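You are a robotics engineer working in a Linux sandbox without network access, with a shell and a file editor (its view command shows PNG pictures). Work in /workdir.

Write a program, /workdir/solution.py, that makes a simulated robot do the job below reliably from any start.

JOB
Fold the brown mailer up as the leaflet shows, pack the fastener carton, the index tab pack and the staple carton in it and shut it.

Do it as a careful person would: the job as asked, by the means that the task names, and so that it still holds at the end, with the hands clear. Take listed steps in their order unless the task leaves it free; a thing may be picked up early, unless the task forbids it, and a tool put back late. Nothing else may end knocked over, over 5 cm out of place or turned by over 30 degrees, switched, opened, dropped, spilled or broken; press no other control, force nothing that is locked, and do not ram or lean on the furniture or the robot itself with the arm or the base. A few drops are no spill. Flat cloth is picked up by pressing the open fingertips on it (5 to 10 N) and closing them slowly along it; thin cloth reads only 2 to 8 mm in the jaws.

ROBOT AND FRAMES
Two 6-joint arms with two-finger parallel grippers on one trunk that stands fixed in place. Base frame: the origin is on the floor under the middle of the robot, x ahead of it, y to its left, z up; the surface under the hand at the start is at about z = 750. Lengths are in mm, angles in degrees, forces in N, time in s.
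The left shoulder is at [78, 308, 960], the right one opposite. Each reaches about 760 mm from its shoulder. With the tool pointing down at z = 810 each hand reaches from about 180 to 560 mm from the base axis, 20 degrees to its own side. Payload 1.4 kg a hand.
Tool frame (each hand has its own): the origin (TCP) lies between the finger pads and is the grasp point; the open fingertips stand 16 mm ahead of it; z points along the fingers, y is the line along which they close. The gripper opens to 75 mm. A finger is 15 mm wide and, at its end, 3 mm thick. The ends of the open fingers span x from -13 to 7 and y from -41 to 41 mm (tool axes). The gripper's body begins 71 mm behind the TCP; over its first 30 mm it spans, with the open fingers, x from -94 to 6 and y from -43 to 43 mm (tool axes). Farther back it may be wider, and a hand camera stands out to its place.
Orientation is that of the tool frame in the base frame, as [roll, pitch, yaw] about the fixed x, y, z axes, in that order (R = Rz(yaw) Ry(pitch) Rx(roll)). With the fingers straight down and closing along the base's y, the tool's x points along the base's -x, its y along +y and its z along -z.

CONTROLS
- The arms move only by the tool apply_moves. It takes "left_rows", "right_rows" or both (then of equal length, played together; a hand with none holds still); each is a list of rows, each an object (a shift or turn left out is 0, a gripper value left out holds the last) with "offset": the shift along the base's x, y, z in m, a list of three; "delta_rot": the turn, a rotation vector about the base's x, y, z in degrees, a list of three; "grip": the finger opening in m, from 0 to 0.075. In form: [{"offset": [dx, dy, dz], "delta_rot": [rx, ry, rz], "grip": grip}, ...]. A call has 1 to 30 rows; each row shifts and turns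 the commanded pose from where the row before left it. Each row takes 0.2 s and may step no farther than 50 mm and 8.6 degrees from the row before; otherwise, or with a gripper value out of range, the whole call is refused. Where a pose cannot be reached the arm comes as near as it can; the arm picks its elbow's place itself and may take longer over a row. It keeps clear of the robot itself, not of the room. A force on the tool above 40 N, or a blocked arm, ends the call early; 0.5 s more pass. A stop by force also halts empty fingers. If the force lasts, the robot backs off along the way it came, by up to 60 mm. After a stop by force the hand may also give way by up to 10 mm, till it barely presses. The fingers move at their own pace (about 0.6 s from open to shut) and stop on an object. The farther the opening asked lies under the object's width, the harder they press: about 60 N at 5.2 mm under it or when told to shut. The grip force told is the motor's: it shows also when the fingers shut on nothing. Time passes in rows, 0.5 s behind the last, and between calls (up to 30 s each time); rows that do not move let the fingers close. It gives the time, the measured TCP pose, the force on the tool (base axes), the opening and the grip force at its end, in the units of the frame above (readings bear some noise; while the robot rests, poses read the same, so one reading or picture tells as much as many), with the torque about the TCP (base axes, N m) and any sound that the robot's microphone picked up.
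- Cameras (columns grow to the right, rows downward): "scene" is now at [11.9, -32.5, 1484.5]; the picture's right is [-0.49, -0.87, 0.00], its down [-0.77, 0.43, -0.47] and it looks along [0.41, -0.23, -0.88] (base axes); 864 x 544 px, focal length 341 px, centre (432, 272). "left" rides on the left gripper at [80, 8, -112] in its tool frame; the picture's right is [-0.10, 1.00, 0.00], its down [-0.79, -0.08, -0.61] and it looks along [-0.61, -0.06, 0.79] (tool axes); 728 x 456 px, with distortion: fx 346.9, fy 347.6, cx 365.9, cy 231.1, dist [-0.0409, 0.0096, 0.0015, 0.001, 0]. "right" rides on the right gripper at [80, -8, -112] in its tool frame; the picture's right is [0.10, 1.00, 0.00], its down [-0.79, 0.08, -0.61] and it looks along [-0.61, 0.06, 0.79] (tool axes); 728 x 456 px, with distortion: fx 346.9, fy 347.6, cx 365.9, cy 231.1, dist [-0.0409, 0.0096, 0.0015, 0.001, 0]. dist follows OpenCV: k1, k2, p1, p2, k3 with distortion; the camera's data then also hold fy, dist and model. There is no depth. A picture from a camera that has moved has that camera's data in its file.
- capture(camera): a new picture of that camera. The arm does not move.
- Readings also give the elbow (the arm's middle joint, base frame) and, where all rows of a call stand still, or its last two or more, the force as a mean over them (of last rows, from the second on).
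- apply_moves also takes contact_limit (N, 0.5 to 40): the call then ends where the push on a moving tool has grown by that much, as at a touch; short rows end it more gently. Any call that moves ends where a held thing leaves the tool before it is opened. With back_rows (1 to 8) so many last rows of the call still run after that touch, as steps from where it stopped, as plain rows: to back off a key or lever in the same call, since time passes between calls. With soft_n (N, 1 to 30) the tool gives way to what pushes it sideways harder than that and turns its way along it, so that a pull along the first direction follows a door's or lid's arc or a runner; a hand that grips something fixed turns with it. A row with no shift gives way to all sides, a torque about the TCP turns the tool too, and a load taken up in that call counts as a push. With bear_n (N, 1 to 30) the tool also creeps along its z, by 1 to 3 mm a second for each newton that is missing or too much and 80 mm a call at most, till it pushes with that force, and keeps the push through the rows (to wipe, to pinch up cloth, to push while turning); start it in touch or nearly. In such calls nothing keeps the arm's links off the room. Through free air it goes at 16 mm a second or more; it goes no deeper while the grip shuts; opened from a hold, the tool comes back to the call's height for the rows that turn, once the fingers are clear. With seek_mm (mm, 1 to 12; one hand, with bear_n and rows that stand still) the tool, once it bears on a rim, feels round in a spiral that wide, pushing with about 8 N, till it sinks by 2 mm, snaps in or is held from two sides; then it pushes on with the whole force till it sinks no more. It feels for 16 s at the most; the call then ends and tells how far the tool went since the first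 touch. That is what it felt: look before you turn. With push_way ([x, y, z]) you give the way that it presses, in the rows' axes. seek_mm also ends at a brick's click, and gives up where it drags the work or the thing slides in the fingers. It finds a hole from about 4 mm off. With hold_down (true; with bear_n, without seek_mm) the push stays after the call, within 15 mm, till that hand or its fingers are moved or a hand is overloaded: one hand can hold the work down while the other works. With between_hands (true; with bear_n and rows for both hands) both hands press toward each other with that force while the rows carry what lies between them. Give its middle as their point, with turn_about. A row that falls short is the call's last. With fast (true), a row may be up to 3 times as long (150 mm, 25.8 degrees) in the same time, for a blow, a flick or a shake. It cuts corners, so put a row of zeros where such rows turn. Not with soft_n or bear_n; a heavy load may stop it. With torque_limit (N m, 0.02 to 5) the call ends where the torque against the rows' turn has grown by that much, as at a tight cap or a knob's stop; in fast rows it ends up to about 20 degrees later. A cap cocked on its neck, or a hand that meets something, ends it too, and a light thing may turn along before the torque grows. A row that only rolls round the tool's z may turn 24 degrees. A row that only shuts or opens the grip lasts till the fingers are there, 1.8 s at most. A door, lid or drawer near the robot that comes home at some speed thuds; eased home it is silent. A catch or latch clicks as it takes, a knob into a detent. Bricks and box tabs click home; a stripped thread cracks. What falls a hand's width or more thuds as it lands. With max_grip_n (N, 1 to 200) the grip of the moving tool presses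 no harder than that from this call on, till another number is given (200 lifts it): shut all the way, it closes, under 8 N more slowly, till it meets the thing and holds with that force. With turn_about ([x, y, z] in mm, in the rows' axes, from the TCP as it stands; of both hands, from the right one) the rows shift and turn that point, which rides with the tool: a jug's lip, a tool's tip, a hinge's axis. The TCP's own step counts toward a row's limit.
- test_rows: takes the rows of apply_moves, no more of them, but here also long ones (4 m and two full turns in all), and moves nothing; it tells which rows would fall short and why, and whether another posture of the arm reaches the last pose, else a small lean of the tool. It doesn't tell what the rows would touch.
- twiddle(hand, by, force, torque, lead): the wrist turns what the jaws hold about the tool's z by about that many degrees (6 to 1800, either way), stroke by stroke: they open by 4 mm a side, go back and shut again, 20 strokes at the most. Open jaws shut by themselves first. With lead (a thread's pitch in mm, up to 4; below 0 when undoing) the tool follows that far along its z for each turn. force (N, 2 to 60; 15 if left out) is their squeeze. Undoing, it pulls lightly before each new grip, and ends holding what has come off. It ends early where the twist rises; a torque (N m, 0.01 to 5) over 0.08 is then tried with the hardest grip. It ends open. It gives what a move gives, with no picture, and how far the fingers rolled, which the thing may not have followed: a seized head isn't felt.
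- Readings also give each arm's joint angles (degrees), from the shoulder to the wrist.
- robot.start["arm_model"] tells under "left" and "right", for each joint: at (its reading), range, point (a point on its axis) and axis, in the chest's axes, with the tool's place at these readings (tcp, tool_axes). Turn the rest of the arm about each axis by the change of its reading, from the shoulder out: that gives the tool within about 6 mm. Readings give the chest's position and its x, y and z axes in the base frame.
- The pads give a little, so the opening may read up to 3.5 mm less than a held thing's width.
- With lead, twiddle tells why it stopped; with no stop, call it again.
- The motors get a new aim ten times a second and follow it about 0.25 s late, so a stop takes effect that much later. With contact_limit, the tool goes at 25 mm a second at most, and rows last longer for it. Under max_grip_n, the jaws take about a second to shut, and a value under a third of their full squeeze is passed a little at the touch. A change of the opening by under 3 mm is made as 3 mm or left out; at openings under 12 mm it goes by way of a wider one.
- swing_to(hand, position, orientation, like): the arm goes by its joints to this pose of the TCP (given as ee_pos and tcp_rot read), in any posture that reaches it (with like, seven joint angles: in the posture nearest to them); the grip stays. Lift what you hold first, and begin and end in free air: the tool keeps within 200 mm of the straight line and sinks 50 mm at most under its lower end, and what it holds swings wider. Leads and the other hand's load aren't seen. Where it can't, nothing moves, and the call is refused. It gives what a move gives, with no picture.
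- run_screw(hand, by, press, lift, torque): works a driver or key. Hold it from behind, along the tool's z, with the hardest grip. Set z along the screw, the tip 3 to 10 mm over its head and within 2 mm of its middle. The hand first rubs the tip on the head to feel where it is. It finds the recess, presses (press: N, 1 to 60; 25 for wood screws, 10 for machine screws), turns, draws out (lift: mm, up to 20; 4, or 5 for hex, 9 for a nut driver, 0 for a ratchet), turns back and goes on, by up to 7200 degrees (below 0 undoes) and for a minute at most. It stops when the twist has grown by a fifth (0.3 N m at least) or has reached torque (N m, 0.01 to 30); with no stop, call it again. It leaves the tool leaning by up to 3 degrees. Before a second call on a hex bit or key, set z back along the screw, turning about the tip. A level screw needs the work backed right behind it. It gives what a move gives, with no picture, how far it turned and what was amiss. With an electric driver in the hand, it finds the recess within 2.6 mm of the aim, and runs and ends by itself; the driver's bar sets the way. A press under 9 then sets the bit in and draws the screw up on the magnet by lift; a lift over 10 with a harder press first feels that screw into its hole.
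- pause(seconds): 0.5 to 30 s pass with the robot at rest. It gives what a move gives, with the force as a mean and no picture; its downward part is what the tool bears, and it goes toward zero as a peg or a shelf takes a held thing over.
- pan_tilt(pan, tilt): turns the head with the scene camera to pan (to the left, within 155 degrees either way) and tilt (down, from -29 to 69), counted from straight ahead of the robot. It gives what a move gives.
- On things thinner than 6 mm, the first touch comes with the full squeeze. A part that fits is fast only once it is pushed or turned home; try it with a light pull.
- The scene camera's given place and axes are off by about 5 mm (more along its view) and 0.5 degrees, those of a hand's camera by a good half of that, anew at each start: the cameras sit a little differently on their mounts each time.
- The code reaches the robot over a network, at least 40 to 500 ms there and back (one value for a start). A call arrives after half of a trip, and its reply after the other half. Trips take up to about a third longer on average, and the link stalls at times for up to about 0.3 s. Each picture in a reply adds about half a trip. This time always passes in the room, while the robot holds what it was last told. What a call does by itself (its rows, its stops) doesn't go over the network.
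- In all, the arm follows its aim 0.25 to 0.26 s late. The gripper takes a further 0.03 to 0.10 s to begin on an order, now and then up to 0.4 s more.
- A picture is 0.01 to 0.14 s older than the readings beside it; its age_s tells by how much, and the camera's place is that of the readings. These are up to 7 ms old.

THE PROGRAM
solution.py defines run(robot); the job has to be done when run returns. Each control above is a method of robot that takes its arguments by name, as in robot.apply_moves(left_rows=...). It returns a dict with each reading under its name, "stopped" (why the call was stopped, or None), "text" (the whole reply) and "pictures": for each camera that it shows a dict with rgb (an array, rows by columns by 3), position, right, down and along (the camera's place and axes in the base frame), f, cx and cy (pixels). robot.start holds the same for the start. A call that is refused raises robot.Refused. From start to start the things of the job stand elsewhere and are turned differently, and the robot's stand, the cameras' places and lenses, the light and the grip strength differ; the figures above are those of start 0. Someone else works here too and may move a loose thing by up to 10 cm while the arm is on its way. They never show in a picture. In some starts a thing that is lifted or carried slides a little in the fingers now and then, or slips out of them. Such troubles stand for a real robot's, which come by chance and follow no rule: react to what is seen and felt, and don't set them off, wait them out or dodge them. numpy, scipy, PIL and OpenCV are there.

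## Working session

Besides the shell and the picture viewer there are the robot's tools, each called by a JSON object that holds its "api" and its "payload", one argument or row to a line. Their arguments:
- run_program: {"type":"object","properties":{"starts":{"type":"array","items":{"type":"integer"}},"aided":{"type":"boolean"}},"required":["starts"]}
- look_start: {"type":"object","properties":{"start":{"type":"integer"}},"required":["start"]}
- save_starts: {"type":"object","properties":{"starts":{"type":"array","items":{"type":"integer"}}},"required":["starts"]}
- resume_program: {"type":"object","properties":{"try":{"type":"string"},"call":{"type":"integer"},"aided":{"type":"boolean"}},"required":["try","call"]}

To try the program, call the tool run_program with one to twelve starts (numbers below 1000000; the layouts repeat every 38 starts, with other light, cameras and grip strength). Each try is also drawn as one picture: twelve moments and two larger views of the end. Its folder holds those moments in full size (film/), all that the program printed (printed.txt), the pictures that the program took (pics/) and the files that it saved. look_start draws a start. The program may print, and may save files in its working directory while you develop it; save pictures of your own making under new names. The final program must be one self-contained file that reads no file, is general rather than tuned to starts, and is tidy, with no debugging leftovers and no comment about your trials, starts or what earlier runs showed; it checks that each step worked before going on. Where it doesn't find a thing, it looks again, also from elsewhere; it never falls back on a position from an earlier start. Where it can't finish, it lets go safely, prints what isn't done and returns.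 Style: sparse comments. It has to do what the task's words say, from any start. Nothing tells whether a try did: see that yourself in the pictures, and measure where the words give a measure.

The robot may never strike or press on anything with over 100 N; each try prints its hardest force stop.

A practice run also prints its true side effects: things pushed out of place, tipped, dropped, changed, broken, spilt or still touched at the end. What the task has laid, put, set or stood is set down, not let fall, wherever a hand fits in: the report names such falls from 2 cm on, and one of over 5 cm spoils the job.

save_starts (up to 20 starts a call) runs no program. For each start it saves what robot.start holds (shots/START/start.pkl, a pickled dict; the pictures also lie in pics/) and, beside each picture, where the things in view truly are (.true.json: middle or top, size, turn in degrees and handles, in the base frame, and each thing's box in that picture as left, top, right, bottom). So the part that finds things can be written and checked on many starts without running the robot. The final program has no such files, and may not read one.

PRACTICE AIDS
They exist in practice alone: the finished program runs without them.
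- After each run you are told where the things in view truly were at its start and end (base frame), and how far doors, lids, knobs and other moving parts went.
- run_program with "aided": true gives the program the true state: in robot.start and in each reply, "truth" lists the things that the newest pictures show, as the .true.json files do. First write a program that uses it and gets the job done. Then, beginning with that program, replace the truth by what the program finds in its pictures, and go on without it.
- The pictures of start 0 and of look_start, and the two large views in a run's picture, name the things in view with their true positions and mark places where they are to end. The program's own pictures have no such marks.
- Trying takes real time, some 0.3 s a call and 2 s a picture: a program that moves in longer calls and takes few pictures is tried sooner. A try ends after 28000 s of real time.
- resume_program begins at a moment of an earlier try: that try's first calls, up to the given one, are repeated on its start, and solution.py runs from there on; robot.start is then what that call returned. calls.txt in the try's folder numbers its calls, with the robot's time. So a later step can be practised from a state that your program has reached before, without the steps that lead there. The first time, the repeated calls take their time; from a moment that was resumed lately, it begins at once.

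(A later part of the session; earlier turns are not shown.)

```bash
cd /workdir; sed -n 1,500p src/e_job.py
```

```text
from d_rig import *


# ---------------------------------------------------------------- the job

PARK = {'left': leaning('left', (250, 450, 960)), 'right': leaning('right', (250, -450, 960))}
OTHER = {'left': 'right', 'right': 'left'}
MIDDLE = vec(2, 0, 16)
PALM = vec(6, 0, -71)
CLEAR = 100
SET_TIME = 8
CARTON_LEAN = 32
HOLD_LEAN = 38

# Where the mailer is put for each stage, so that both arms reach what they need.
FLAT_YAW = -52
HELD_YAW = {'right': -85, 'left': -93}
WALL_PLACE = flat(392, -102, -93)
PACK_PLACE = flat(374, -130, -70)
WING_PLACE = {1: flat(395, -105, -108), -1: flat(412, -125, -83)}
LID_PLACE = flat(395, -105, -82)


def reach_of(hand, p):
    return np.hypot(p[0] - 60, p[1] - (300 if hand == 'left' else -300))


def at_ease(hand, T):
    q = inverse(hand, T)
    return slack(q) > 10 and q[2] > 54


def lean_for(hand, p, least=0, roll=0):
    """The least lean at which a hand's fingertips get to p with the joints well off their stops."""
    return next((a for a in range(least, 40, 2) if at_ease(hand, leaning(hand, p, a, roll, TIP))), 40)


def near(A, B, far, turned):
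    return (np.array(gap(A, B)) < (far, turned)).all()


class Job:
    """M is the mailer's frame as last measured, folds its creases' angles, held the panel that each hand holds."""

    def __init__(self, rig):
        self.rig = rig
        self.M = np.eye(4)
        self.folds = dict.fromkeys(PANELS, 0.)
        self.held = {}
        self.places = []
        self.card = None
        self.home = None
        self.level = CARD
        self.picked_at = None

    def to(self, hand, p, pose, grip=None, push=(0, 0, 0), speed=120):
        """A stop for the hand's working point, all in the mailer's frame."""
        R = stance(*pose) if np.ndim(pose) == 1 else pose
        T = self.M @ frame(vec(*p) - R @ self.rig.arms[hand].point, R)
        return To(T, grip, self.M[:3, :3] @ vec(*push), speed)

    def where(self, hand):
        arm = self.rig.arms[hand]
        return apply(inv(self.M) @ arm.pose, arm.point)

    def park(self, *hands):
        away = {h: (PARK[h], None) for h in hands if not near(self.rig.arms[h].goal, PARK[h], 3, 2)}
        if away:
            self.rig.swing(away)

    def turn_head(self, pan):
        self.rig.take(self.rig.call('pan_tilt', pan=pan, tilt=60))

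    # ------------------------------------------------------------ finding and placing the blank

    def find_blank(self):
        for pan in (-15, -35, 5):
            self.turn_head(pan)
            view = self.rig.look('scene')
            seen, agreed = fit_blank(view, spot_blank(view), (8, 5, 3, 2))
            if agreed > .7:
                X = view.T @ inv(seen)
                return flat(X[0, 3], X[1, 3], yaw_of(X)), view, seen
        raise Trouble('the flat mailer is nowhere to be seen')

    def sight(self, hand, M):
        """Looks at the blank from four poses of a hand and fits the arms to what it sees."""
        rig, count = self.rig, 0
        for back, up, lean, roll in ((40, 115, 10, 0), (10, 60, 24, 55), (10, 60, 10, -55), (30, 50, 34, 0)):
            def pose(p):
                return leaning(hand, p, lean_for(hand, p, lean, roll), roll, TIP)

            p = M[:3, 3] + rz(heading(hand, M[:3, 3])) @ vec(-back, 0, up)
            p[0] = max(p[0], 330)
            while not at_ease(hand, pose(p)) and reach_of(hand, p) > 400:
                p = p + rz(heading(hand, p)) @ vec(-8, 0, 2)
            rig.swing({hand: (pose(p), 75)})
            shot = rig.look(hand)
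            T, agreed = fit_blank(shot, M, (24, 20, 16, 12, 8, 5, 3, 3), rough=True)
            if agreed > .6:
                rig.sightings.append((hand, shot.q, T, len(self.places) - 1))
                rig.tips += [(shot, tip, uv) for tip, uv in find_fingertips(shot, rig.arms[hand].opening)]
                M = rig.calibrate(self.places)
                count += 1
        self.park(hand)
        return M, count

    def survey(self):
        """Finds the blank and uses it as a target to calibrate both arms."""
        rig = self.rig
        for _ in range(3):
            M, view, seen = self.find_blank()
            kept = len(rig.sightings), len(rig.tips), len(self.places)
            X = view.told @ inv(seen)
            self.places.append(flat(X[0, 3], X[1, 3], yaw_of(X)))
            M, left = self.sight('left', M)
            M, right = self.sight('right', M)
            _, again, still = self.find_blank()
            self.note(f'survey {left} {right} {rig.misfit:.2f} {M[:2, 3]} {yaw_of(M):.1f}')
            if min(left, right) >= 3 and gap(X, again.told @ inv(still))[0] < 8 and rig.misfit < 2:
                rig.scene_error = inv(again.told) @ M @ still
                self.M = M
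                self.card = again.colour_at(apply(again.T @ inv(still), BLANK_FACE))
                return
            del rig.sightings[kept[0]:], rig.tips[kept[1]:], self.places[kept[2]:]
        raise Trouble('the mailer could not be measured')

    def workplace(self):
        """Where the blank is folded: clear of the goods board and short of the leaflet."""
        xs, ys = np.arange(600, 900, 3.), np.arange(-380, -80, 3.)
        top = self.rig.look('scene').from_above(flat(0, 0, 0), xs, ys)
        white = ((top[..., 2] > 1.15 * self.card[2]) & (top[..., 2] > .78 * top[..., 0])).mean(0) > .08
        foot = xs[white.argmax()] if white.any() else xs[-1]
        self.note(f'leaflet {foot}')
        return flat(np.clip(foot - 312, 368, 388), -232, FLAT_YAW)

    def drag(self, goal):
        """Slides the flat blank with one fingertip of each hand."""
        rig = self.rig
        n = int(max(np.divide(gap(self.M, goal), (25, 6)).max(), 1)) + 1
        way = [blend(self.M, goal, t) for t in np.linspace(0, 1, n + 1)]
        spots = [(s * u, v, CARD) for s in (1, -1) for u, v in
                 ((70, -95), (70, -30), (70, 30), (70, 90), (60, 160), (50, 265), (115, -85), (115, 85), (110, 188),
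                  (130, -35), (130, 35), (205, -30), (205, 30))]
        tracks = np.array([apply(T, spots) for T in way])
        nearest = np.array([T[0, 3] - 60 for T in way])[:, None]
        ease = {h: np.minimum(np.minimum(620 - reach_of(h, tracks.T).T, reach_of(h, tracks.T).T - 230),
                              2 * (tracks[..., 0] - np.maximum(nearest, 250)) + 40).min(0) for h in HANDS}
        apart = tracks[:, :, None] - tracks[:, None]
        score = np.minimum(np.minimum(ease['left'][:, None], ease['right'][None]),
                           np.minimum(np.linalg.norm(apart[0], axis=-1) - 230, apart[..., 1].min(0) - 110))
        down, landing, pulling = vec(0, 0, -9), {}, {}
        for h, k in zip(HANDS, np.unravel_index(score.argmax(), score.shape)):
            track = tracks[:, k]
            rig.arms[h].point = TIP
            lean = max(lean_for(h, p, 8) for p in track)
            poses = [leaning(h, p, lean, 0, TIP) for p in track]
            pulls = [2.7 * unit(d + 1e-6) + down for d in np.diff(track, axis=0)]
            landing[h] = [To(shifted(poses[0], (0, 0, 12))), To(poses[0], speed=25), To(poses[0], push=down, speed=30)]
            pulling[h] = [To(blend(A, B, t, TIP), 0, pull) for A, B, pull in zip(poses[:1] + poses, poses, pulls[:1] + pulls)
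                          for t in (.34, .67, 1)]
        rig.swing({h: (shifted(stops[0].T, (0, 0, 50)), 0) for h, stops in landing.items()})
        rig.both(landing)
        rig.play(pulling)
        for _ in range(8):
            short = {h: a.short * (1, 1, 0) for h, a in rig.arms.items()}
            if max(map(np.linalg.norm, short.values())) < 4:
                break
            rig.play({h: [To(a.goal, 0, a.push + .1 * np.clip(short[h], -7, 7))] * 2 for h, a in rig.arms.items()})
        rig.both({h: [To(a.pose, push=down, speed=30)] for h, a in rig.arms.items()})
        self.rise(*HANDS)
        self.park(*HANDS)

    def place_blank(self):
        self.park(*HANDS)
        self.survey()
        self.home = self.workplace()
        for k in range(7):
            if near(self.M, self.home, 9 + k / 2, 3 + k / 4):
                return self.survey()
            far, turned = gap(self.M, self.home)
            self.drag(blend(self.M, self.home, 1 + 5 / (far + 3 * turned)))
            self.M = self.find_blank()[0]
            self.note(f'dragged {self.M[:2, 3]} {yaw_of(self.M):.1f}')
        raise Trouble('the blank does not follow the fingers')

    # ------------------------------------------------------------ measuring the mailer

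    def picture(self):
        view = self.rig.look('scene')
        view.learn_card(self.card)
        return view

    def locate(self, *loose, unsure=()):
        """Measures the mailer's place and some folds; those in unsure may lie anywhere."""
        view = self.picture()
        M, folds, share = fit = fit_mailer(view, self.M, self.folds, loose)
        if share < .5 and not self.held:
            moved = fit_mailer(view, seek_mailer(view, self.M, self.folds), self.folds, loose)
            M, folds, share = moved if moved[2] > 1.3 * share else fit
        for name in unsure:
            ways = guesses(name)
            part = family(next(iter(ways[0])))
            folds = max(({**folds, **way} for way in ways), key=lambda f: Edges(view, M, f, part).score())
            loose = tuple({**dict.fromkeys(loose), **ways[0]})
        if unsure:
            M, folds, share = fit_mailer(view, M, folds, loose, (3, 2, 2))
        self.note(f'located {M[:2, 3]} {yaw_of(M):.1f} ' + ' '.join(f'{k}={folds[k]:.1f}' for k in loose) + f' {share:.2f}', view=view)
        if share < .25:
            raise Trouble('the mailer does not look as it should')
        self.M, self.folds = M, folds

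    def check(self, name, least, *loose):
        self.locate(*loose, unsure=(name,))
        if self.folds[name] < least:
            raise Trouble(f'the {name} is not folded far enough')

    def spot(self, name, u, v, angle=None, z=0):
        """A point of a panel that is folded by an angle, and the way that its inner face looks."""
        T = placed(self.folds if angle is None else {**self.folds, name: angle}, name)
        return apply(T, (u, v, z)), T[:3, 2]

    # ------------------------------------------------------------ hands on the card

    def aloft(self, hand, T, height):
        """A pose raised till the fingertips are that high, and leant as far as the arm needs."""
        T = shifted(T, (0, 0, max(TABLE + height - apply(T, TIP)[2], 0)))
        tip = apply(T, TIP)
        axis = rz(heading(hand, tip)) @ vec(0, -1, 0)
        poses = [frame(tip - R @ TIP, R) for R in (from_rotvec(a * axis) @ T[:3, :3] for a in range(0, 30, 3))]
        return next((P for P in poses if at_ease(hand, P)), poses[-1])

    def rise(self, *hands, height=CLEAR):
        arms = self.rig.arms
        for h in hands:
            self.held.pop(h, None)
        self.rig.both({h: [To(arms[h].goal, speed=40), To(self.aloft(h, arms[h].goal, height))] for h in hands})

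    def over(self, hand, stop):
        """Brings a hand through the air to above a stop."""
        if apply(self.rig.arms[hand].goal, TIP)[2] < TABLE + CLEAR - 3:
            self.rise(hand)
        self.rig.swing({hand: (self.aloft(hand, stop.T, CLEAR), stop.grip)})

    def pin(self, hand, u, v, pose, force):
        """Holds the card down on the table with a shut hand."""
        self.rig.arms[hand].point = TIP
        self.over(hand, self.to(hand, (u, v, 0), pose, 0))
        self.rig.move(hand, self.to(hand, (u, v, 22), pose), self.to(hand, (u, v, CARD), pose, speed=25),
                      self.to(hand, (u, v, CARD), pose, push=(0, 0, -force), speed=25))
        self.folds['base'], self.held[hand] = 0, 'base'
        self.note(f'pinned {hand}')

    def pinch(self, hand, name, u, v, R, opening=36):
        """Takes a panel by its faces, the fingertips at (u, v) of it."""
        rig = self.rig
        rig.arms[hand].point = MIDDLE
        T = placed(self.folds, name)
        p, R = apply(T, (u, v, CARD / 2)), T[:3, :3] @ R
        before = self.to(hand, p - 37 * R[:, 2], R, opening)
        self.over(hand, before)
        rig.move(hand, before, self.to(hand, p, R, speed=60))
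        rig.settle(hand)
        rig.move(hand, *[self.to(hand, p, R, g, speed=40) for g in (14, 8, 0, 0, 0, 0)])
        self.note(f'pinched {name}')
        if not .5 < rig.arms[hand].opening < 5:
            raise Trouble(f'the {name} is not between the fingers')
        self.held[hand] = name

    def carry(self, hand, M, press=3, **folds):
        """Slides the mailer, and changes folds, by the panel that a hand holds."""
        arm, name = self.rig.arms[hand], self.held[hand]
        grasp = inv(self.M @ placed(self.folds, name)) @ arm.goal
        stops = []
        for t in np.linspace(0, 1, 7)[1:]:
            now = {**self.folds, **{k: self.folds[k] * (1 - t) + a * t for k, a in folds.items()}}
            stops.append(To(blend(self.M, M, t) @ placed(now, name) @ grasp, push=(0, 0, -press * (not now['base'])), speed=60))
        self.rig.move(hand, *stops)
        self.M, self.folds = M, now
        if arm.opening < .5:
            raise Trouble(f'the {name} has slipped from the fingers')

    def press(self, hand, force):
        self.rig.move(hand, To(self.rig.arms[hand].goal, push=(0, 0, -force), speed=25))

    def let_go(self, hand, opening=24):
        T = self.rig.arms[hand].goal
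        self.rig.move(hand, To(T, speed=30), *[To(T, opening)] * 3, To(shifted(T, -35 * T[:3, 2]), speed=70))
        self.rise(hand)

    def gate(self, s):
        """A pose beside the box's front corner, from which a hand gets to the front wall clear of the lid."""
        R = rx(-90) @ astride(90 + s * HOLD_LEAN, -s)
        return self.M @ frame(vec(s * 150, -80, 105) - R @ MIDDLE, R)

    def free(self, *hands):
        """Lets go of the mailer and parks these hands."""
        for s, hand in SIDE.items():
            name = self.held.get(hand) if hand in hands else None
            if name == 'base':
                self.rise(hand)
            elif name:
                self.let_go(hand)
            if name == 'front' and self.folds['right outer']:
                self.rig.move(hand, To(self.gate(s)))
        self.park(*hands)
        # Left alone, the blank tips up rather than lift its lid off the table.
        if not self.held and self.folds['back'] < 20:
            self.folds['base'] = self.folds['back']

    def hold_blank(self, hand):
        """Holds the blank flat by its front wall and turns it for the other hand."""
        if self.held.get(hand) != 'front':
            self.free(*HANDS)
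            self.locate('base', 'back', 'front')
            self.pinch(hand, 'front', *((32, -102, astride(100)) if hand == 'right' else (-50, -102, astride(60))))
            self.carry(hand, self.M, base=0)
            self.carry(hand, flat(*self.home[:2, 3], HELD_YAW[hand]))
            self.press(hand, 10)
        self.locate('back', 'front')

    def hold_box(self, s, place):
        """Holds the box by its front wall and sets it at a place."""
        hand = SIDE[s]
        if self.held.get(hand) != 'front':
            self.free(*HANDS)
            self.locate('lid')
            self.rig.swing({hand: (self.gate(s), 30)})
            self.pinch(hand, 'front', s * 52, -102, astride(90 + s * HOLD_LEAN, -s), opening=30)
        if not near(self.M, place, 8, 3):
            self.carry(hand, place, press=2)
        self.press(hand, 10)
        self.locate('lid')

    def hold_wall(self, s):
        """Grips a double wall, from above unless the fingers already straddle it."""
        rig, hand = self.rig, SIDE[s]
        rig.arms[hand].point = TIP
        stop = self.to(hand, (s * 89, 4, 24), (0, 37, 90), 18, speed=30)
        if not near(rig.arms[hand].goal, stop.T, 40, 20):
            self.over(hand, To(stop.T, 30))
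            rig.move(hand, To(shifted(stop.T, (0, 0, 55)), speed=60))
            rig.settle(hand)
        elif hand in self.held:
            rig.move(hand, To(rig.arms[hand].goal, speed=30), *[To(rig.arms[hand].goal, 18)] * 3)
        rig.move(hand, stop, *[To(stop.T, 0)] * 5)
        self.note('wall', 'scene')
        if not 6 < rig.arms[hand].opening < 13:
            raise Trouble(f'the {hand} wall is not between the fingers')
        self.held[hand] = hand + ' outer'

    def crease(self, hand, name, spot, pose, moment, start, most, last=1, z=0):
        """Folds a panel nearly flat and holds it there, so that it springs back to about a right angle.

        A fingertip pushes on its outer face; its spot and pose depend on the angle."""
        rig, holder = self.rig, self.rig.arms[OTHER[hand]]
        grasp = inv(holder.pose) @ self.M

        def stop(a, share=1):
            p, inward = self.spot(name, *spot(a), a, z)
            lever = (vec(*spot(a), 0) - PANELS[name].pivot) @ PANELS[name].out
            return self.to(hand, p, pose(a), push=share * moment / lever * inward, speed=50)

        def track():
            X = holder.pose @ grasp
            self.M = flat(X[0, 3], X[1, 3], yaw_of(X))

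        angles, added = np.linspace(start, most, 12), 0
        if name.endswith('ear'):
            for a in angles[angles < 125]:
                added = rig.follow(hand, stop(a), unit(stop(a).push), max(added, 0), within=7)
                track()
                self.note(f'ear {a:.0f} {added:.1f} {rig.arms[hand].short @ unit(stop(a).push):.1f}')
            angles = angles[angles >= 125]
        rig.move(hand, *[stop(a, np.interp(a, (most - 30, most), (1, last))) for a in angles])
        rig.wait(SET_TIME)
        self.note(f'flat {name}')
        rig.move(hand, *[stop(a, share) for a, share in ((most - 15, .8), (130, .5), (110, .2), (90, 0), (78, 0))])
        if name.endswith('ear'):
            track()
        self.folds[name] = 93
        self.rise(hand)
        self.park(hand)

    # ------------------------------------------------------------ front wall and ears

    def peel(self, u, force=10, angle=40):
        """Tips the front half up by the friction of a fingertip on its cut edge; it stays a little off the table."""
        rig, edge, R = self.rig, vec(u, -126.2, 0), stance(6, 6, -6)
        base, pin = PANELS['base'], rig.here('left')
        out, lever = base.out, (edge - base.pivot) @ base.out
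        rig.arms['right'].point = vec(6, 20 * np.sign(R[:, 1] @ out), 16)

        def braced(share):
            return To(pin.T, push=pin.push + self.M[:3, :3] @ (share * force * out), speed=10)

        def pressing(a, speed):
            T = base.fold(a)
            push = T[:3, :3] @ (-force * np.interp(a, (0, 9), (.7, 1)) * out + (0, 0, min(a / 7, 1.4)))
            return self.to('right', apply(T, edge), rx(a / 2) @ R, push=push, speed=speed)

        def support(view, a):
            M, folds, _ = fit_mailer(view, self.M, {**self.folds, 'base': a, 'back': a, 'front': a / 4}, ('base', 'back', 'front'))
            return Edges(view, M, folds).score()

        self.over('right', self.to('right', edge + 8 * out, R, 40))
        for _ in range(4):
            if self.folds['back'] > 3.5:
                return
            rig.move('right', self.to('right', edge + 7 * out + (0, 0, 8), R, speed=90))
            rig.settle('right')
            rig.move('right', self.to('right', edge + 5 * out, R, push=(0, 0, -5), speed=18))
            rig.both({'right': [self.to('right', edge, R, push=-.7 * force * out + (0, 0, -5), speed=5)], 'left': [braced(.6)]})
            self.note(f'loaded {(edge - self.where("right")) @ out:.1f}')
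            view = None
            if (edge - self.where('right')) @ out < 9:
                rig.move('right', pressing(0, 5), pressing(250 / lever, 6), pressing(600 / lever, 12),
                         *[pressing(a, lever / 4.5) for a in np.linspace(600 / lever, angle, 7)[1:]])
                view = self.picture()
                self.note(f'peeled {support(view, angle - 3):.0f} {support(view, 0):.0f}', view=view)
            rig.both({'right': [To(rig.arms['right'].goal, speed=12)], 'left': [braced(0)]})
            rig.move('right', self.to('right', edge + 9 * out + (0, 0, 10), rx(17) @ R, speed=50))
            if view and support(view, angle - 3) > support(view, 0):
                self.folds['back'] = 8
                return
            self.locate(unsure=('back',))
            self.folds['base'], force = 0, 1.06 * force
        raise Trouble('the card does not come off the table')

    def crease_front_wall(self):
        rig, u, spot, stand = self.rig, 52, (-35, 35), (26, 7, 80)

        def pose(a):
            return stance(-14, np.interp(a, (20, 150), (35, 20)), 0)

        if self.folds['front'] > 75:
            return
        if self.folds['back'] < 3.5 and not near(self.M, self.home, 15, 5):
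            self.place_blank()
        self.pin('left', -20, 85, (34, 10, 70), 19)
        self.peel(u)
        rig.move('right', self.to('right', (u, -140, 10), pose(20), speed=60), self.to('right', (u, -131, 4), pose(20), speed=30),
                 self.to('right', (u, -116, 4), pose(20), speed=20))
        self.rise('left', height=40)
        rig.move('left', *[self.to('left', (*spot, z), stand, push=(0, 0, -force), speed=speed)
                           for z, force, speed in ((40, 0, 120), (15, 0, 40), (CARD, 0, 15), (CARD, 22, 25))])
        self.note('pinned')
        self.crease('right', 'front', lambda a: (u, -114), pose, 150, 10, 156, last=5)
        self.rise('left')
        self.folds.update({'left front ear': -27, 'right front ear': -27})
        self.free(*HANDS)
        self.check('front', 75, 'base', 'back', 'left front ear', 'right front ear')

    def crease_front_ear(self, s):
        hand, name = SIDE[s], SIDE[s] + ' front ear'

        def pose(a):
            return stance(-20, 8, np.interp(a, (-50, 165), (0, 55))) if s > 0 else stance(30, 0, 108)

        self.hold_blank(SIDE[-s])
        self.rig.arms[hand].point = MIDDLE
        first = self.to(hand, self.spot(name, s * 130, -95, -62, -4)[0], pose(-62), 0)
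        self.over(hand, first)
        self.rig.move(hand, first)
        self.crease(hand, name, lambda a: (s * 130, -95), pose, 60, -45, 155, z=-4)
        self.check(name, 80, 'back', 'front')

    def crease_back_ear(self, s):
        """The back wall's crease has kept a slight bend, so a fingertip fits under the ear's far corner."""
        rig, hand, name, v = self.rig, SIDE[s], SIDE[s] + ' back ear', 102

        def pose(a):
            return stance(-s * np.interp(a, (20, 160), (33, 25)), 13 if s > 0 else 8, 90 if s > 0 else 80)

        if s > 0:
            self.hold_blank('left')
        else:
            self.pin('right', 45, 25, (0, 6, 0), 16)
            self.locate('back', 'front')
        rig.arms[hand].point = TIP
        self.over(hand, self.to(hand, (s * 156, v, 0), pose(0), 0))
        rig.move(hand, self.to(hand, (s * 156, v, 12), pose(0), speed=90))
        rig.settle(hand)
        rig.move(hand, self.to(hand, (s * 154, v, 1), pose(0), push=(0, 0, -2), speed=18))
        for force in (2.5, 4, 5.5):
            rig.move(hand, self.to(hand, (s * 137, v, 1), pose(0), push=(-s * force, 0, -1.5), speed=18))
            self.note(f'wedged {force}')
            if s * self.where(hand)[0] < 148:
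                break
        rig.move(hand, self.to(hand, self.spot(name, s * 130, v, 8, -3)[0], pose(0), push=(-1.5 * s, 0, .7), speed=25))
        self.crease(hand, name, lambda a: (s * 130, np.interp(a, (10, 60), (v, 90))), pose, 60, 20, 163, z=-3)
        self.check(name, 80, 'back', 'front')

    # ------------------------------------------------------------ back wall and sides

    def stand_front_wall(self):
        """Sets the held front wall to lean out a little, so that the inner walls get past it."""
        for _ in range(4):
            normal = self.M[:3, :3].T @ self.rig.arms['left'].pose[:3, 1]
            self.folds['front'] = 90 - np.degrees(np.arctan(normal[2] / normal[1]))
```

```bash
cd /workdir; sed -n 500,965p src/e_job.py
```

```text
            self.folds['front'] = 90 - np.degrees(np.arctan(normal[2] / normal[1]))
            self.note(f'front {self.folds["front"]:.1f}')
            if abs(self.folds['front'] - 88.7) < .8:
                return
            self.carry('left', self.M, press=8, front=88.7)

    def raise_back_wall(self):
        """Turns the back wall up by its right ear, grasp after grasp, and keeps hold of it."""
        name = 'right back ear'
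        for _ in range(5):
            self.locate('back', name)
            start = self.folds['back']
            spot = np.interp(start, (10, 35), (110, 117)), np.interp(start, (10, 35), (85, 95))
            p = self.spot(name, *spot)[0] + (0, 0, 25)
            lean = next((a for a in range(-14, 10, 2) if at_ease('right', self.to('right', p, (0, a, 90)).T)), 10)
            lean = max(lean, start - 52)
            self.pinch('right', name, *spot, astride(180 - lean + start), opening=30)
            goal = start + 46 - lean
            if goal > 88:
                break
            self.carry('right', self.M, press=2, back=min(goal, 80))
            self.rig.wait(SET_TIME)
            self.carry('right', self.M, press=0, back=.63 * self.folds['back'] - 5)
            self.free('right')
        else:
            raise Trouble('the back wall does not come up')
        self.carry('right', self.M, press=2, back=60)
        self.stand_front_wall()
        self.free('left')
        self.carry('right', shifted(self.M, (20, 0, 0)), press=5, back=95)
        self.press('right', 12)
        self.folds.update(back=92, lid=-1.2)
        self.locate('back', 'front')

    def ease_back_wall(self):
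        """Lets the back wall lean out a little, so that the side wall gets past the lid's wing."""
        arm = self.rig.arms['right']
        self.press('right', 6)
        for _ in range(6):
            self.locate('back', 'front')
            off = 88 - self.folds['back']
            if abs(off) < 1:
                return
            turn = self.M @ PANELS['back'].fold(np.clip(off, -4, 4)) @ inv(self.M)
            self.rig.move('right', To(turn @ arm.goal, push=arm.push, speed=20))
        if abs(off) > 4:
            raise Trouble('the back wall does not stand upright')

    def roll_side(self, s):
        """Stands an outer wall up, rolls the inner wall over the ears and presses its tabs into their slots."""
        rig, hand, holder = self.rig, SIDE[s], SIDE[-s]
        arm, clicks = rig.arms[hand], rig.clicks
        outer, top, inner = family(hand + ' outer')
        arm.point = TIP

        def finger(u, z, tu, tv, opening=0, push=(0, 0, 0), speed=50):
            """A stop for the tip of the finger that is nearer to the box's middle."""
            R = stance(-s * tu, tv, 90)
            return self.to(hand, (s * u, -2, z) + (opening / 2 + 1.5) * R[:, 1] * np.sign(s * R[0, 1]), R, opening, push, speed)

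        def on_wall(a, rolled, tu, tv, opening, force):
            T = placed({outer: a, top: rolled / 2, inner: rolled / 2}, inner)
            p = apply(T, (s * (np.interp(a, (10, 70), (222, 205)) + np.interp(rolled, (90, 170), (0, 14))), 0, -1.5))
            return finger(s * p[0], p[2], tu, tv, opening, force * T[:3, 2], 35)

        # The other hand tilts the box, which lifts the side's far edge off the table.
        held, before = rig.here(holder), self.where(holder)
        edge = self.M @ frame((-s * 93, 0, 0))
        tilted = edge @ frame(R=ry(-s * 4.5)) @ inv(edge) @ held.T
        self.over(hand, finger(254, 0, 33, 10))
        rig.both({hand: [finger(254, 14, 33, 10, speed=90)], holder: [To(tilted, push=held.push / 2, speed=15)]})
        rig.settle(hand)
        self.note('tilted')
        rig.move(hand, finger(250, 4, 33, 10, speed=25), finger(222, 4, 33, 10, speed=25))
        rig.move(holder, To(held.T, push=held.push, speed=15))
        self.M = self.M @ frame((self.where(holder) - before) * (1, 1, 0))
        self.note('wedged')
        rig.move(hand, *[on_wall(a, min(a, 12), np.interp(a, (0, 90), (33, 24)), np.interp(a, (0, 70), (10, 32)), 0, 1.2)
                         for a in np.linspace(8, 90, 8)])
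        self.note('upright', 'scene')
        stops = [on_wall(90, rolled, tu, 34, opening, np.interp(rolled, (30, 50, 130), (4, 3.3, 3)))
                 for rolled, tu, opening in ((30, 24, 0), (45, 24, 20), (60, 23, 55), (75, 22, 62), (90, 20, 62),
                                             (110, 16, 56), (130, 8, 46))]
        rig.move(hand, *stops[:4])
        added = 0
        for stop in stops[4:]:
            added = rig.follow(hand, stop, unit(stop.push), max(added, 0), within=12)
            self.note(f'rolling {added:.1f} {arm.short @ unit(stop.push):.1f}', 'scene')
        # The wall may stop the hand here; the squeeze then shows whether it is in place.
        with suppress(Trouble):
            rig.move(hand, finger(56, 30, 3, 34, 40, (0, 0, -3), 30), finger(57, 12, 0, 34, 38, (0, 0, -2), 30))
            self.note('deep')
            rig.move(hand, *[finger(93.5 - opening, 12, 0, 34, opening) for opening in range(34, 9, -4)])
        squeezing = arm.goal
        for v in (16, 28, 22, 16):
            with suppress(Trouble):
                self.seat_wall(hand, squeezing, v, clicks + 2)
            if rig.clicks >= clicks + 2:
                self.folds.update({outer: 90, top: 90, inner: 90, hand + ' front ear': 90, hand + ' back ear': 90})
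                return
        raise Trouble(f'the tabs of the {hand} wall do not click home')

    def seat_wall(self, hand, squeezing, v, clicks):
        """Squeezes a double wall, then presses on its top with the palm while the fingers keep the tabs over the slots."""
        rig, arm = self.rig, self.rig.arms[hand]
        rig.move(hand, To(squeezing, speed=30), *[To(squeezing, 0)] * 6)
        self.note('squeezed', 'scene')
        seated = 6 < arm.opening < 13
        rig.move(hand, *[To(squeezing, 17 if seated else 40)] * 3)
        if not seated:
            return
        u = self.where(hand)[0]
        rig.move(hand, self.to(hand, (u, v, 20), (0, 42, 90), speed=30), self.to(hand, (u, v, 8), (0, 42, 90), push=(0, 0, -3), speed=20))
        arm.point, rig.squeeze = PALM, 6
        try:
            for opening, force in ((0, 3), (0, 14), (17, 14), (0, 19)):
                if rig.clicks < clicks:
                    rig.move(hand, *[To(arm.goal, opening, arm.push, 300)] * 6, To(arm.goal, push=(0, 0, -force), speed=25))
                    self.note(f'pressed {force} {rig.clicks - clicks + 2}')
            rig.move(hand, To(arm.goal, 17, speed=25))
        finally:
            arm.point, rig.squeeze = TIP, 200

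    def fold_left_side(self):
        self.free('right')
        self.hold_blank('left')
        self.raise_back_wall()
        self.ease_back_wall()
        self.roll_side(-1)

    def fold_right_side(self):
        walls = ('back', 'front', 'right back ear', 'right front ear')
        self.hold_wall(-1)
        self.free('right')
        self.locate(*walls)
        self.carry('left', WALL_PLACE)
        self.locate(*walls)
        self.hold_wall(-1)
        self.press('left', 8)
        self.locate(*walls)
        self.roll_side(1)

    # ------------------------------------------------------------ the goods

    def find_goods(self, name):
        for pan in (-15, 15, 40, -45):
            self.turn_head(pan)
            C = find_carton(self.rig.look('scene'), name, TABLE + BOARD, (430, 50), 450)
            if C is not None:
                break
        if pan != -15:
            self.turn_head(-15)
        if C is None:
            raise Trouble(f'the {name} is nowhere to be seen')
        return C

    def in_box(self, C):
        return (np.abs(apply(inv(self.M), C[:3, 3])[:2]) < (95, 65)).all()

    def grasp(self, name, C):
        """The left hand's pose across a carton's width."""
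        C = C if -112 < yaw_of(C) <= 68 else C @ frame(R=rz(180))
        for side in range(0, 17, 2):
            for turn in (0, 8, -8, 16, -16):
                G = C @ frame(R=rz(turn))
                R = stance(CARTON_LEAN, side * np.sign(G[0, 1]), 0)
                T = G @ frame(vec(-4, 0, 2.5 + sind(side) * (GOODS[name][0][1] / 2 + 9)) - R @ TIP, R)
                q = inverse('left', shifted(T, (0, 0, 20)))
                if slack(q) > 8 and q[2] > 40:
                    return T
        raise Trouble(f'the {name} is out of reach')

    def pick(self, name, C):
        rig, arm, width = self.rig, self.rig.arms['left'], GOODS[name][0][1]
        arm.point = TIP

        def look():
            return find_carton(rig.look('left'), name, TABLE + BOARD, C[:2, 3], 150)

        for turn in range(7):
            T = self.grasp(name, C)
            roll = inverse('left', T)[5]
            T = frame(T[:3, 3], rz(np.clip(roll, -85, 85) - roll) @ T[:3, :3])
            rig.swing({'left': (self.aloft('left', T @ frame((18, 0, -100)), 90), 75)})
            before, C = C, look()
            self.note(f'carton {before[:3, 3]} {yaw_of(before):.1f}' + ('' if C is None else f' {C[:3, 3]} {yaw_of(C):.1f}'), 'left')
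            if C is None:
                self.park('left')
                C = self.find_goods(name)
                continue
            if gap(before, C)[0] > 25:
                continue
            T = self.grasp(name, C)
            above = To(shifted(T, (0, 0, 26)), width + 18)
            rig.move('left', above)
            rig.settle('left')
            seen = look()
            self.note('hover ' + ('' if seen is None else f' {seen[:3, 3]} {yaw_of(seen):.1f}'), 'left')
            if turn > 2 if seen is None else (np.abs(apply(inv(C), seen[:3, 3])[:2]) < (12, 7)).all():
                rig.move('left', To(T, speed=40), To(shifted(T, (0, 0, -BOARD - 2)), speed=18))
                sunk = apply(T, TIP)[2] - apply(arm.pose, TIP)[2]
                self.note(f'sunk {sunk:.1f}')
                if sunk > -5:
                    T = shifted(T, (0, 0, 2.5 - sunk))
                    rig.move('left', To(T, speed=20))
                    rig.squeeze = 12
                    rig.move('left', *[To(T, 0, speed=300)] * 7)
                    self.note(f'gripped {arm.opening:.1f}')
                    if abs(arm.opening - width) < 5:
                        self.picked_at = T
                        rig.move('left', To(shifted(T, (0, 0, 15)), speed=40),
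                                 To(self.aloft('left', shifted(T, (-15, max(150 - T[1, 3], 0), 0)), 45)))
                        return
                    self.release(width + 18)
            rig.move('left', above)
            self.rise('left')
        raise Trouble(f'the {name} does not get into the hand')

    def release(self, opening):
        T = self.rig.arms['left'].goal
        self.rig.move('left', To(T, speed=20), *[To(T, opening, speed=300)] * 4, To(shifted(T, (0, 0, 25)), speed=50))
        self.rig.squeeze, self.picked_at = 200, None

    def set_box(self):
        """Sets the box where the left hand can reach into it."""
        if not self.held:
            self.locate('lid')
        if not near(self.M, PACK_PLACE, 20, 7):
            self.hold_wall(1)
            self.free('left')
            self.carry('right', PACK_PLACE)
            self.free('right')
            self.locate('lid')

    def deliver(self, name):
        """Sets the held carton down on the stack in the box; False if it has slipped out on the way."""
        rig, arm, width = self.rig, self.rig.arms['left'], GOODS[name][0][1]

        def at(u, v, z, **how):
            return self.to('left', (u - 4, v + 2, z), (CARTON_LEAN, 3, 0), **how)

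        self.locate()
        way = [at(-290, -10, 78), at(-190, -25, 108), at(-90, -20, 108), at(0, 0, 108)]
        rig.move('left', *way)
        self.locate()
        rig.move('left', at(0, 0, 108, speed=60))
        rig.settle('left')
        self.note(f'over {arm.opening:.1f}', 'left')
        holding = arm.opening > width - 5
        if holding:
            rig.move('left', at(0, 0, self.level + 15, speed=70))
            rig.settle('left')
            rig.move('left', at(0, 0, self.level + 3, speed=20), at(0, 0, self.level + 3, push=(0, 0, -3), speed=20))
            self.note('down')
        self.release(width + 8)
        rig.move('left', at(0, 0, 108), *way[::-1])
        self.park('left')
        return holding

    def pack(self, name):
        self.set_box()
        for _ in range(4):
            C = self.find_goods(name)
            if not self.in_box(C):
                self.pick(name, C)
            if self.in_box(C) or self.deliver(name):
                self.level += GOODS[name][0][2]
                return
        raise Trouble(f'the {name} keeps slipping from the fingers')

    # ------------------------------------------------------------ the lid

    def crease_wing(self, s):
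        """Takes one finger round the wing's hinge and squeezes the wing against the lid."""
        rig, hand, name = self.rig, SIDE[s], SIDE[s] + ' wing'
        lean, v, span, depth = (60, 186.6, 52, 36) if s > 0 else (76, 173.6, 49, 33)
        self.hold_box(-s, WING_PLACE[s])
        rig.arms[hand].point = MIDDLE

        def normal(a):
            return placed({**self.folds, name: a}, name)[:3, 2]

        def at(a, radius, opening, pushing=False, speed=45):
            L = placed({**self.folds, 'lid': self.folds['lid'] + pushing * np.interp(a, (0, 14, 36, 90), (0, 9, 9, 0))}, 'lid')
            p = apply(L, (s * (82 + radius * cosd(a)), v, CARD / 2 + radius * sind(a) - opening / 2))
            force = pushing * np.interp(a, (0, 14, 30, 45, 100, 125), (0, 2.5, 2.5, 2, 1.9, 0))
            return self.to(hand, p, L[:3, :3] @ astride(-90 - s * lean, s), opening, force * normal(a), speed)

        def squeezing(a, pushing=False):
            radius = np.interp(a, (40, 65, 110, 163), (span, 46, 41, depth / cosd(17)))
            return at(a, radius, radius * sind(a) + np.interp(a, (100, 163), (7, 2.7)) if a > 90 else 50, pushing)

        behind = at(-22, span - 2, 50, speed=70)
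        rig.swing({hand: (shifted(behind.T, self.M[:3, :3] @ vec(s * 45, 0, 15)), 50)})
        rig.move(hand, behind)
        rig.settle(hand)
        self.note('behind')
        rig.move(hand, squeezing(0))
        added = 0
        for a in (14, 25, 36, 48, 60, 75, 90):
            added = rig.follow(hand, squeezing(a, True), self.M[:3, :3] @ normal(a), added, within=4)
            self.note(f'wing {a} {added:.1f} {rig.arms[hand].short @ self.M[:3, :3] @ normal(a):.1f}')
        rig.move(hand, *[squeezing(a, True) for a in np.linspace(100, 163, 7)])
        rig.wait(SET_TIME)
        self.note('squeezed', 'scene')
        rig.move(hand, *[squeezing(a) for a in np.linspace(155, 75, 7)], at(40, 100, 50, speed=90))
        self.folds[name] = 95
        self.park(hand)
        self.check(name, 70, 'lid')

    def crease_flap(self):
        rig = self.rig
        self.hold_box(1, WING_PLACE[-1])
        rig.arms['left'].point = MIDDLE
        start = self.folds['flap']

        def at(a, u, opening, speed=40):
            T = placed({**self.folds, 'flap': a, 'lid': np.interp(a, (80, 116), (self.folds['lid'], -12))}, 'flap')
            return self.to('left', apply(T, (u, 268, CARD / 2)), T[:3, :3] @ astride(0, -1), opening, speed=speed)

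        rig.swing({'left': (at(start, -135, 44).T, 44)})
        rig.move('left', at(start, -56, 44, 70))
        rig.settle('left')
        rig.move('left', *[at(start, -56, g, 50) for g in (20, 10, 0, 0, 0, 0)])
        self.note('pinched')
        if not .5 < rig.arms['left'].opening < 5:
            raise Trouble('the flap is not between the fingers')
        rig.move('left', *[at(a, -56, 0) for a in np.linspace(start, 116, 13)[1:]])
        rig.wait(SET_TIME)
        self.note('bent')
        rig.move('left', *[at(a, -56, 0) for a in np.linspace(116, 68, 6)[1:]], *[at(68, -56, 24)] * 3, at(68, -150, 24, 80))
        self.folds['flap'] = 63
        self.check('flap', 52, 'lid')

    def shut_lid(self):
        """Squeezes the corner of lid and tuck flap, brings the flap in behind the front wall and presses the lid down."""
        if self.folds['lid'] > 84:
            return
        if self.held or not near(self.M, LID_PLACE, 15, 5):
            self.hold_box(1, LID_PLACE)
            self.free('right')
        self.locate('lid', 'flap')
        rig, turn, first, rest = self.rig, self.M[:3, :3], self.folds['lid'], self.folds['flap']
        rig.arms['left'].point, rig.arms['right'].point = vec(5, 0, 16), TIP
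        backstop = [self.to('right', p, (-36, lean, 90), 0, speed=speed) for p, lean, speed in
                    (((120, 72, 105), 12, 90), ((55, 74, 60), 6, 90), ((30, 70, 28), 2, 60), ((30, 61, 28), 2, 20))]

        def on(name, lid, flap, along):
            return apply(placed({**self.folds, 'lid': lid, 'flap': flap}, name), (0, 237.8 + along, 0))

        def onward(a):
            return vec(0, -cosd(a), -sind(a))

        def between(rear, front, push):
            span = rear - front
            R = rx(np.degrees(np.arctan2(span[2], span[1]))) @ stance(54, 0, 0)
            return self.to('left', (rear + front) / 2, R, np.linalg.norm(span), push, 35)

        def folding(flap, force):
            front = on('flap', first, flap, np.interp(flap, (60, 100), (53, 46)))
            return between(front - 70 * onward(first - 15), front, force * onward(first + flap + 15))

        def corner(lid):
            push = np.interp(lid, (25, 50), (4.5, 3)) * onward(lid + 104) + np.interp(lid, (10, 25), (2.2, 1.6)) * onward(lid + 14)
            return between(on('lid', lid, 114, -30), on('flap', lid, 114, 45), push)

        def closing(lid, span, slope):
            rear = on('lid', lid, 0, -30)
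            return between(rear, rear + span * onward(slope), 2.6 * onward(lid))

        above = folding(rest - 20, 0)
        rig.swing({'left': (shifted(above.T, turn @ vec(-100, 0, 10)), 70)})
        rig.move('left', above)
        rig.settle('left')
        self.note('above')
        rig.move('left', folding(rest, 0), *[folding(a, 2.8) for a in np.linspace(rest + 10, 110, 5)])
        self.note('pushed', 'scene')
        added, backed = 0, False
        for lid in np.arange(65, min(first + 2, 60), -6)[::-1]:
            # From here on the push would slide the box, so the right hand's shut fingers back it up.
            if lid > 30 and not backed:
                rig.swing({'right': (backstop[0].T, 0)})
                rig.move('right', *backstop[1:3])
                rig.settle('right')
                rig.move('right', backstop[3])
                backed = True
            added = rig.follow('left', corner(lid), turn @ onward(lid + 14), added)
            self.note(f'lid {lid} {added:.1f} {rig.arms["left"].short @ turn @ onward(lid + 14):.1f}')
        self.note('entered', 'scene')
        rig.move('left', closing(66, 45, 38), closing(69, 45, 24), closing(74, 60, 20))
        self.note('tucked', 'scene')
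        rig.move('left', closing(82, 60, 20), closing(90, 60, 20))
        self.note('down')
        self.press('left', 5)
        self.note('pressed', 'scene')
        self.press('left', 0)
        self.rise('left', height=130)
        rig.move('right', *backstop[2::-1])
        self.park(*HANDS)
        self.folds.update(lid=90, flap=90)
        self.check('lid', 84)

    # ------------------------------------------------------------ the whole

    def back_off(self):
        """Sets down what is carried, lets go of the mailer and takes both hands away, each to its own side."""
        rig = self.rig
        with suppress(Trouble):
            if self.picked_at is not None:
                self.rise('left', height=110)
                rig.move('left', To(self.aloft('left', self.picked_at, 110)), To(shifted(self.picked_at, (0, 0, 15))),
                         To(self.picked_at, speed=25))
                self.release(min(rig.arms['left'].opening + 18, 75))
        rig.squeeze = 200
        for s, hand in sorted(SIDE.items(), key=lambda item: item[1] in self.held):
            arm = rig.arms[hand]
            with suppress(Trouble):
                if not near(arm.goal, PARK[hand], 3, 2):
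                    self.let_go(hand, np.clip(arm.opening + 16, 24, 75))
                    aside = s * max(170 - s * self.where(hand)[0], 0) * self.M[:3, 0]
                    rig.move(hand, To(self.aloft(hand, shifted(arm.goal, aside), CLEAR)))
            with suppress(Trouble):
                self.park(hand)
        self.held.clear()
        self.free()

    def steps(self):
        """What is to be done, how, and the folds that a failed try leaves in doubt."""
        return [('laying the blank out', self.place_blank, None),
                ('the front wall', self.crease_front_wall, ('back', 'front')),
                ('the left back ear', lambda: self.crease_back_ear(-1), ('left back ear',)),
                ('the left front ear', lambda: self.crease_front_ear(-1), ('left front ear',)),
                ('the right front ear', lambda: self.crease_front_ear(1), ('right front ear',)),
                ('the right back ear', lambda: self.crease_back_ear(1), ('right back ear',)),
                ('the back wall and the left side', self.fold_left_side, ('back',)),
                ('the right side', self.fold_right_side, ()),
                *[(f'packing the {name}', lambda name=name: self.pack(name), ()) for name in GOODS],
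                ('the right wing', lambda: self.crease_wing(1), ('right wing',)),
                ('the tuck flap', self.crease_flap, ('flap',)),
                ('the left wing', lambda: self.crease_wing(-1), ('left wing',)),
                ('shutting the lid', self.shut_lid, ('lid',))]

    def attempt(self, what, step, doubts):
        for again in range(4):
            try:
                if again and doubts is not None:
                    self.locate(unsure=doubts)
                step()
                return True
            except Trouble as trouble:
                print(f'Trouble with {what}: {trouble}.')
                self.note('trouble', 'scene')
                self.back_off()
        return False

    def work(self):
        steps = self.steps()
        for k, step in enumerate(steps):
            if not self.attempt(*step):
                print('Not done: ' + ', '.join(what for what, *_ in steps[k:]) + '.')
                return
        print('The mailer is folded, packed and shut.')


def run(robot):
    Job(Rig(robot)).work()
```

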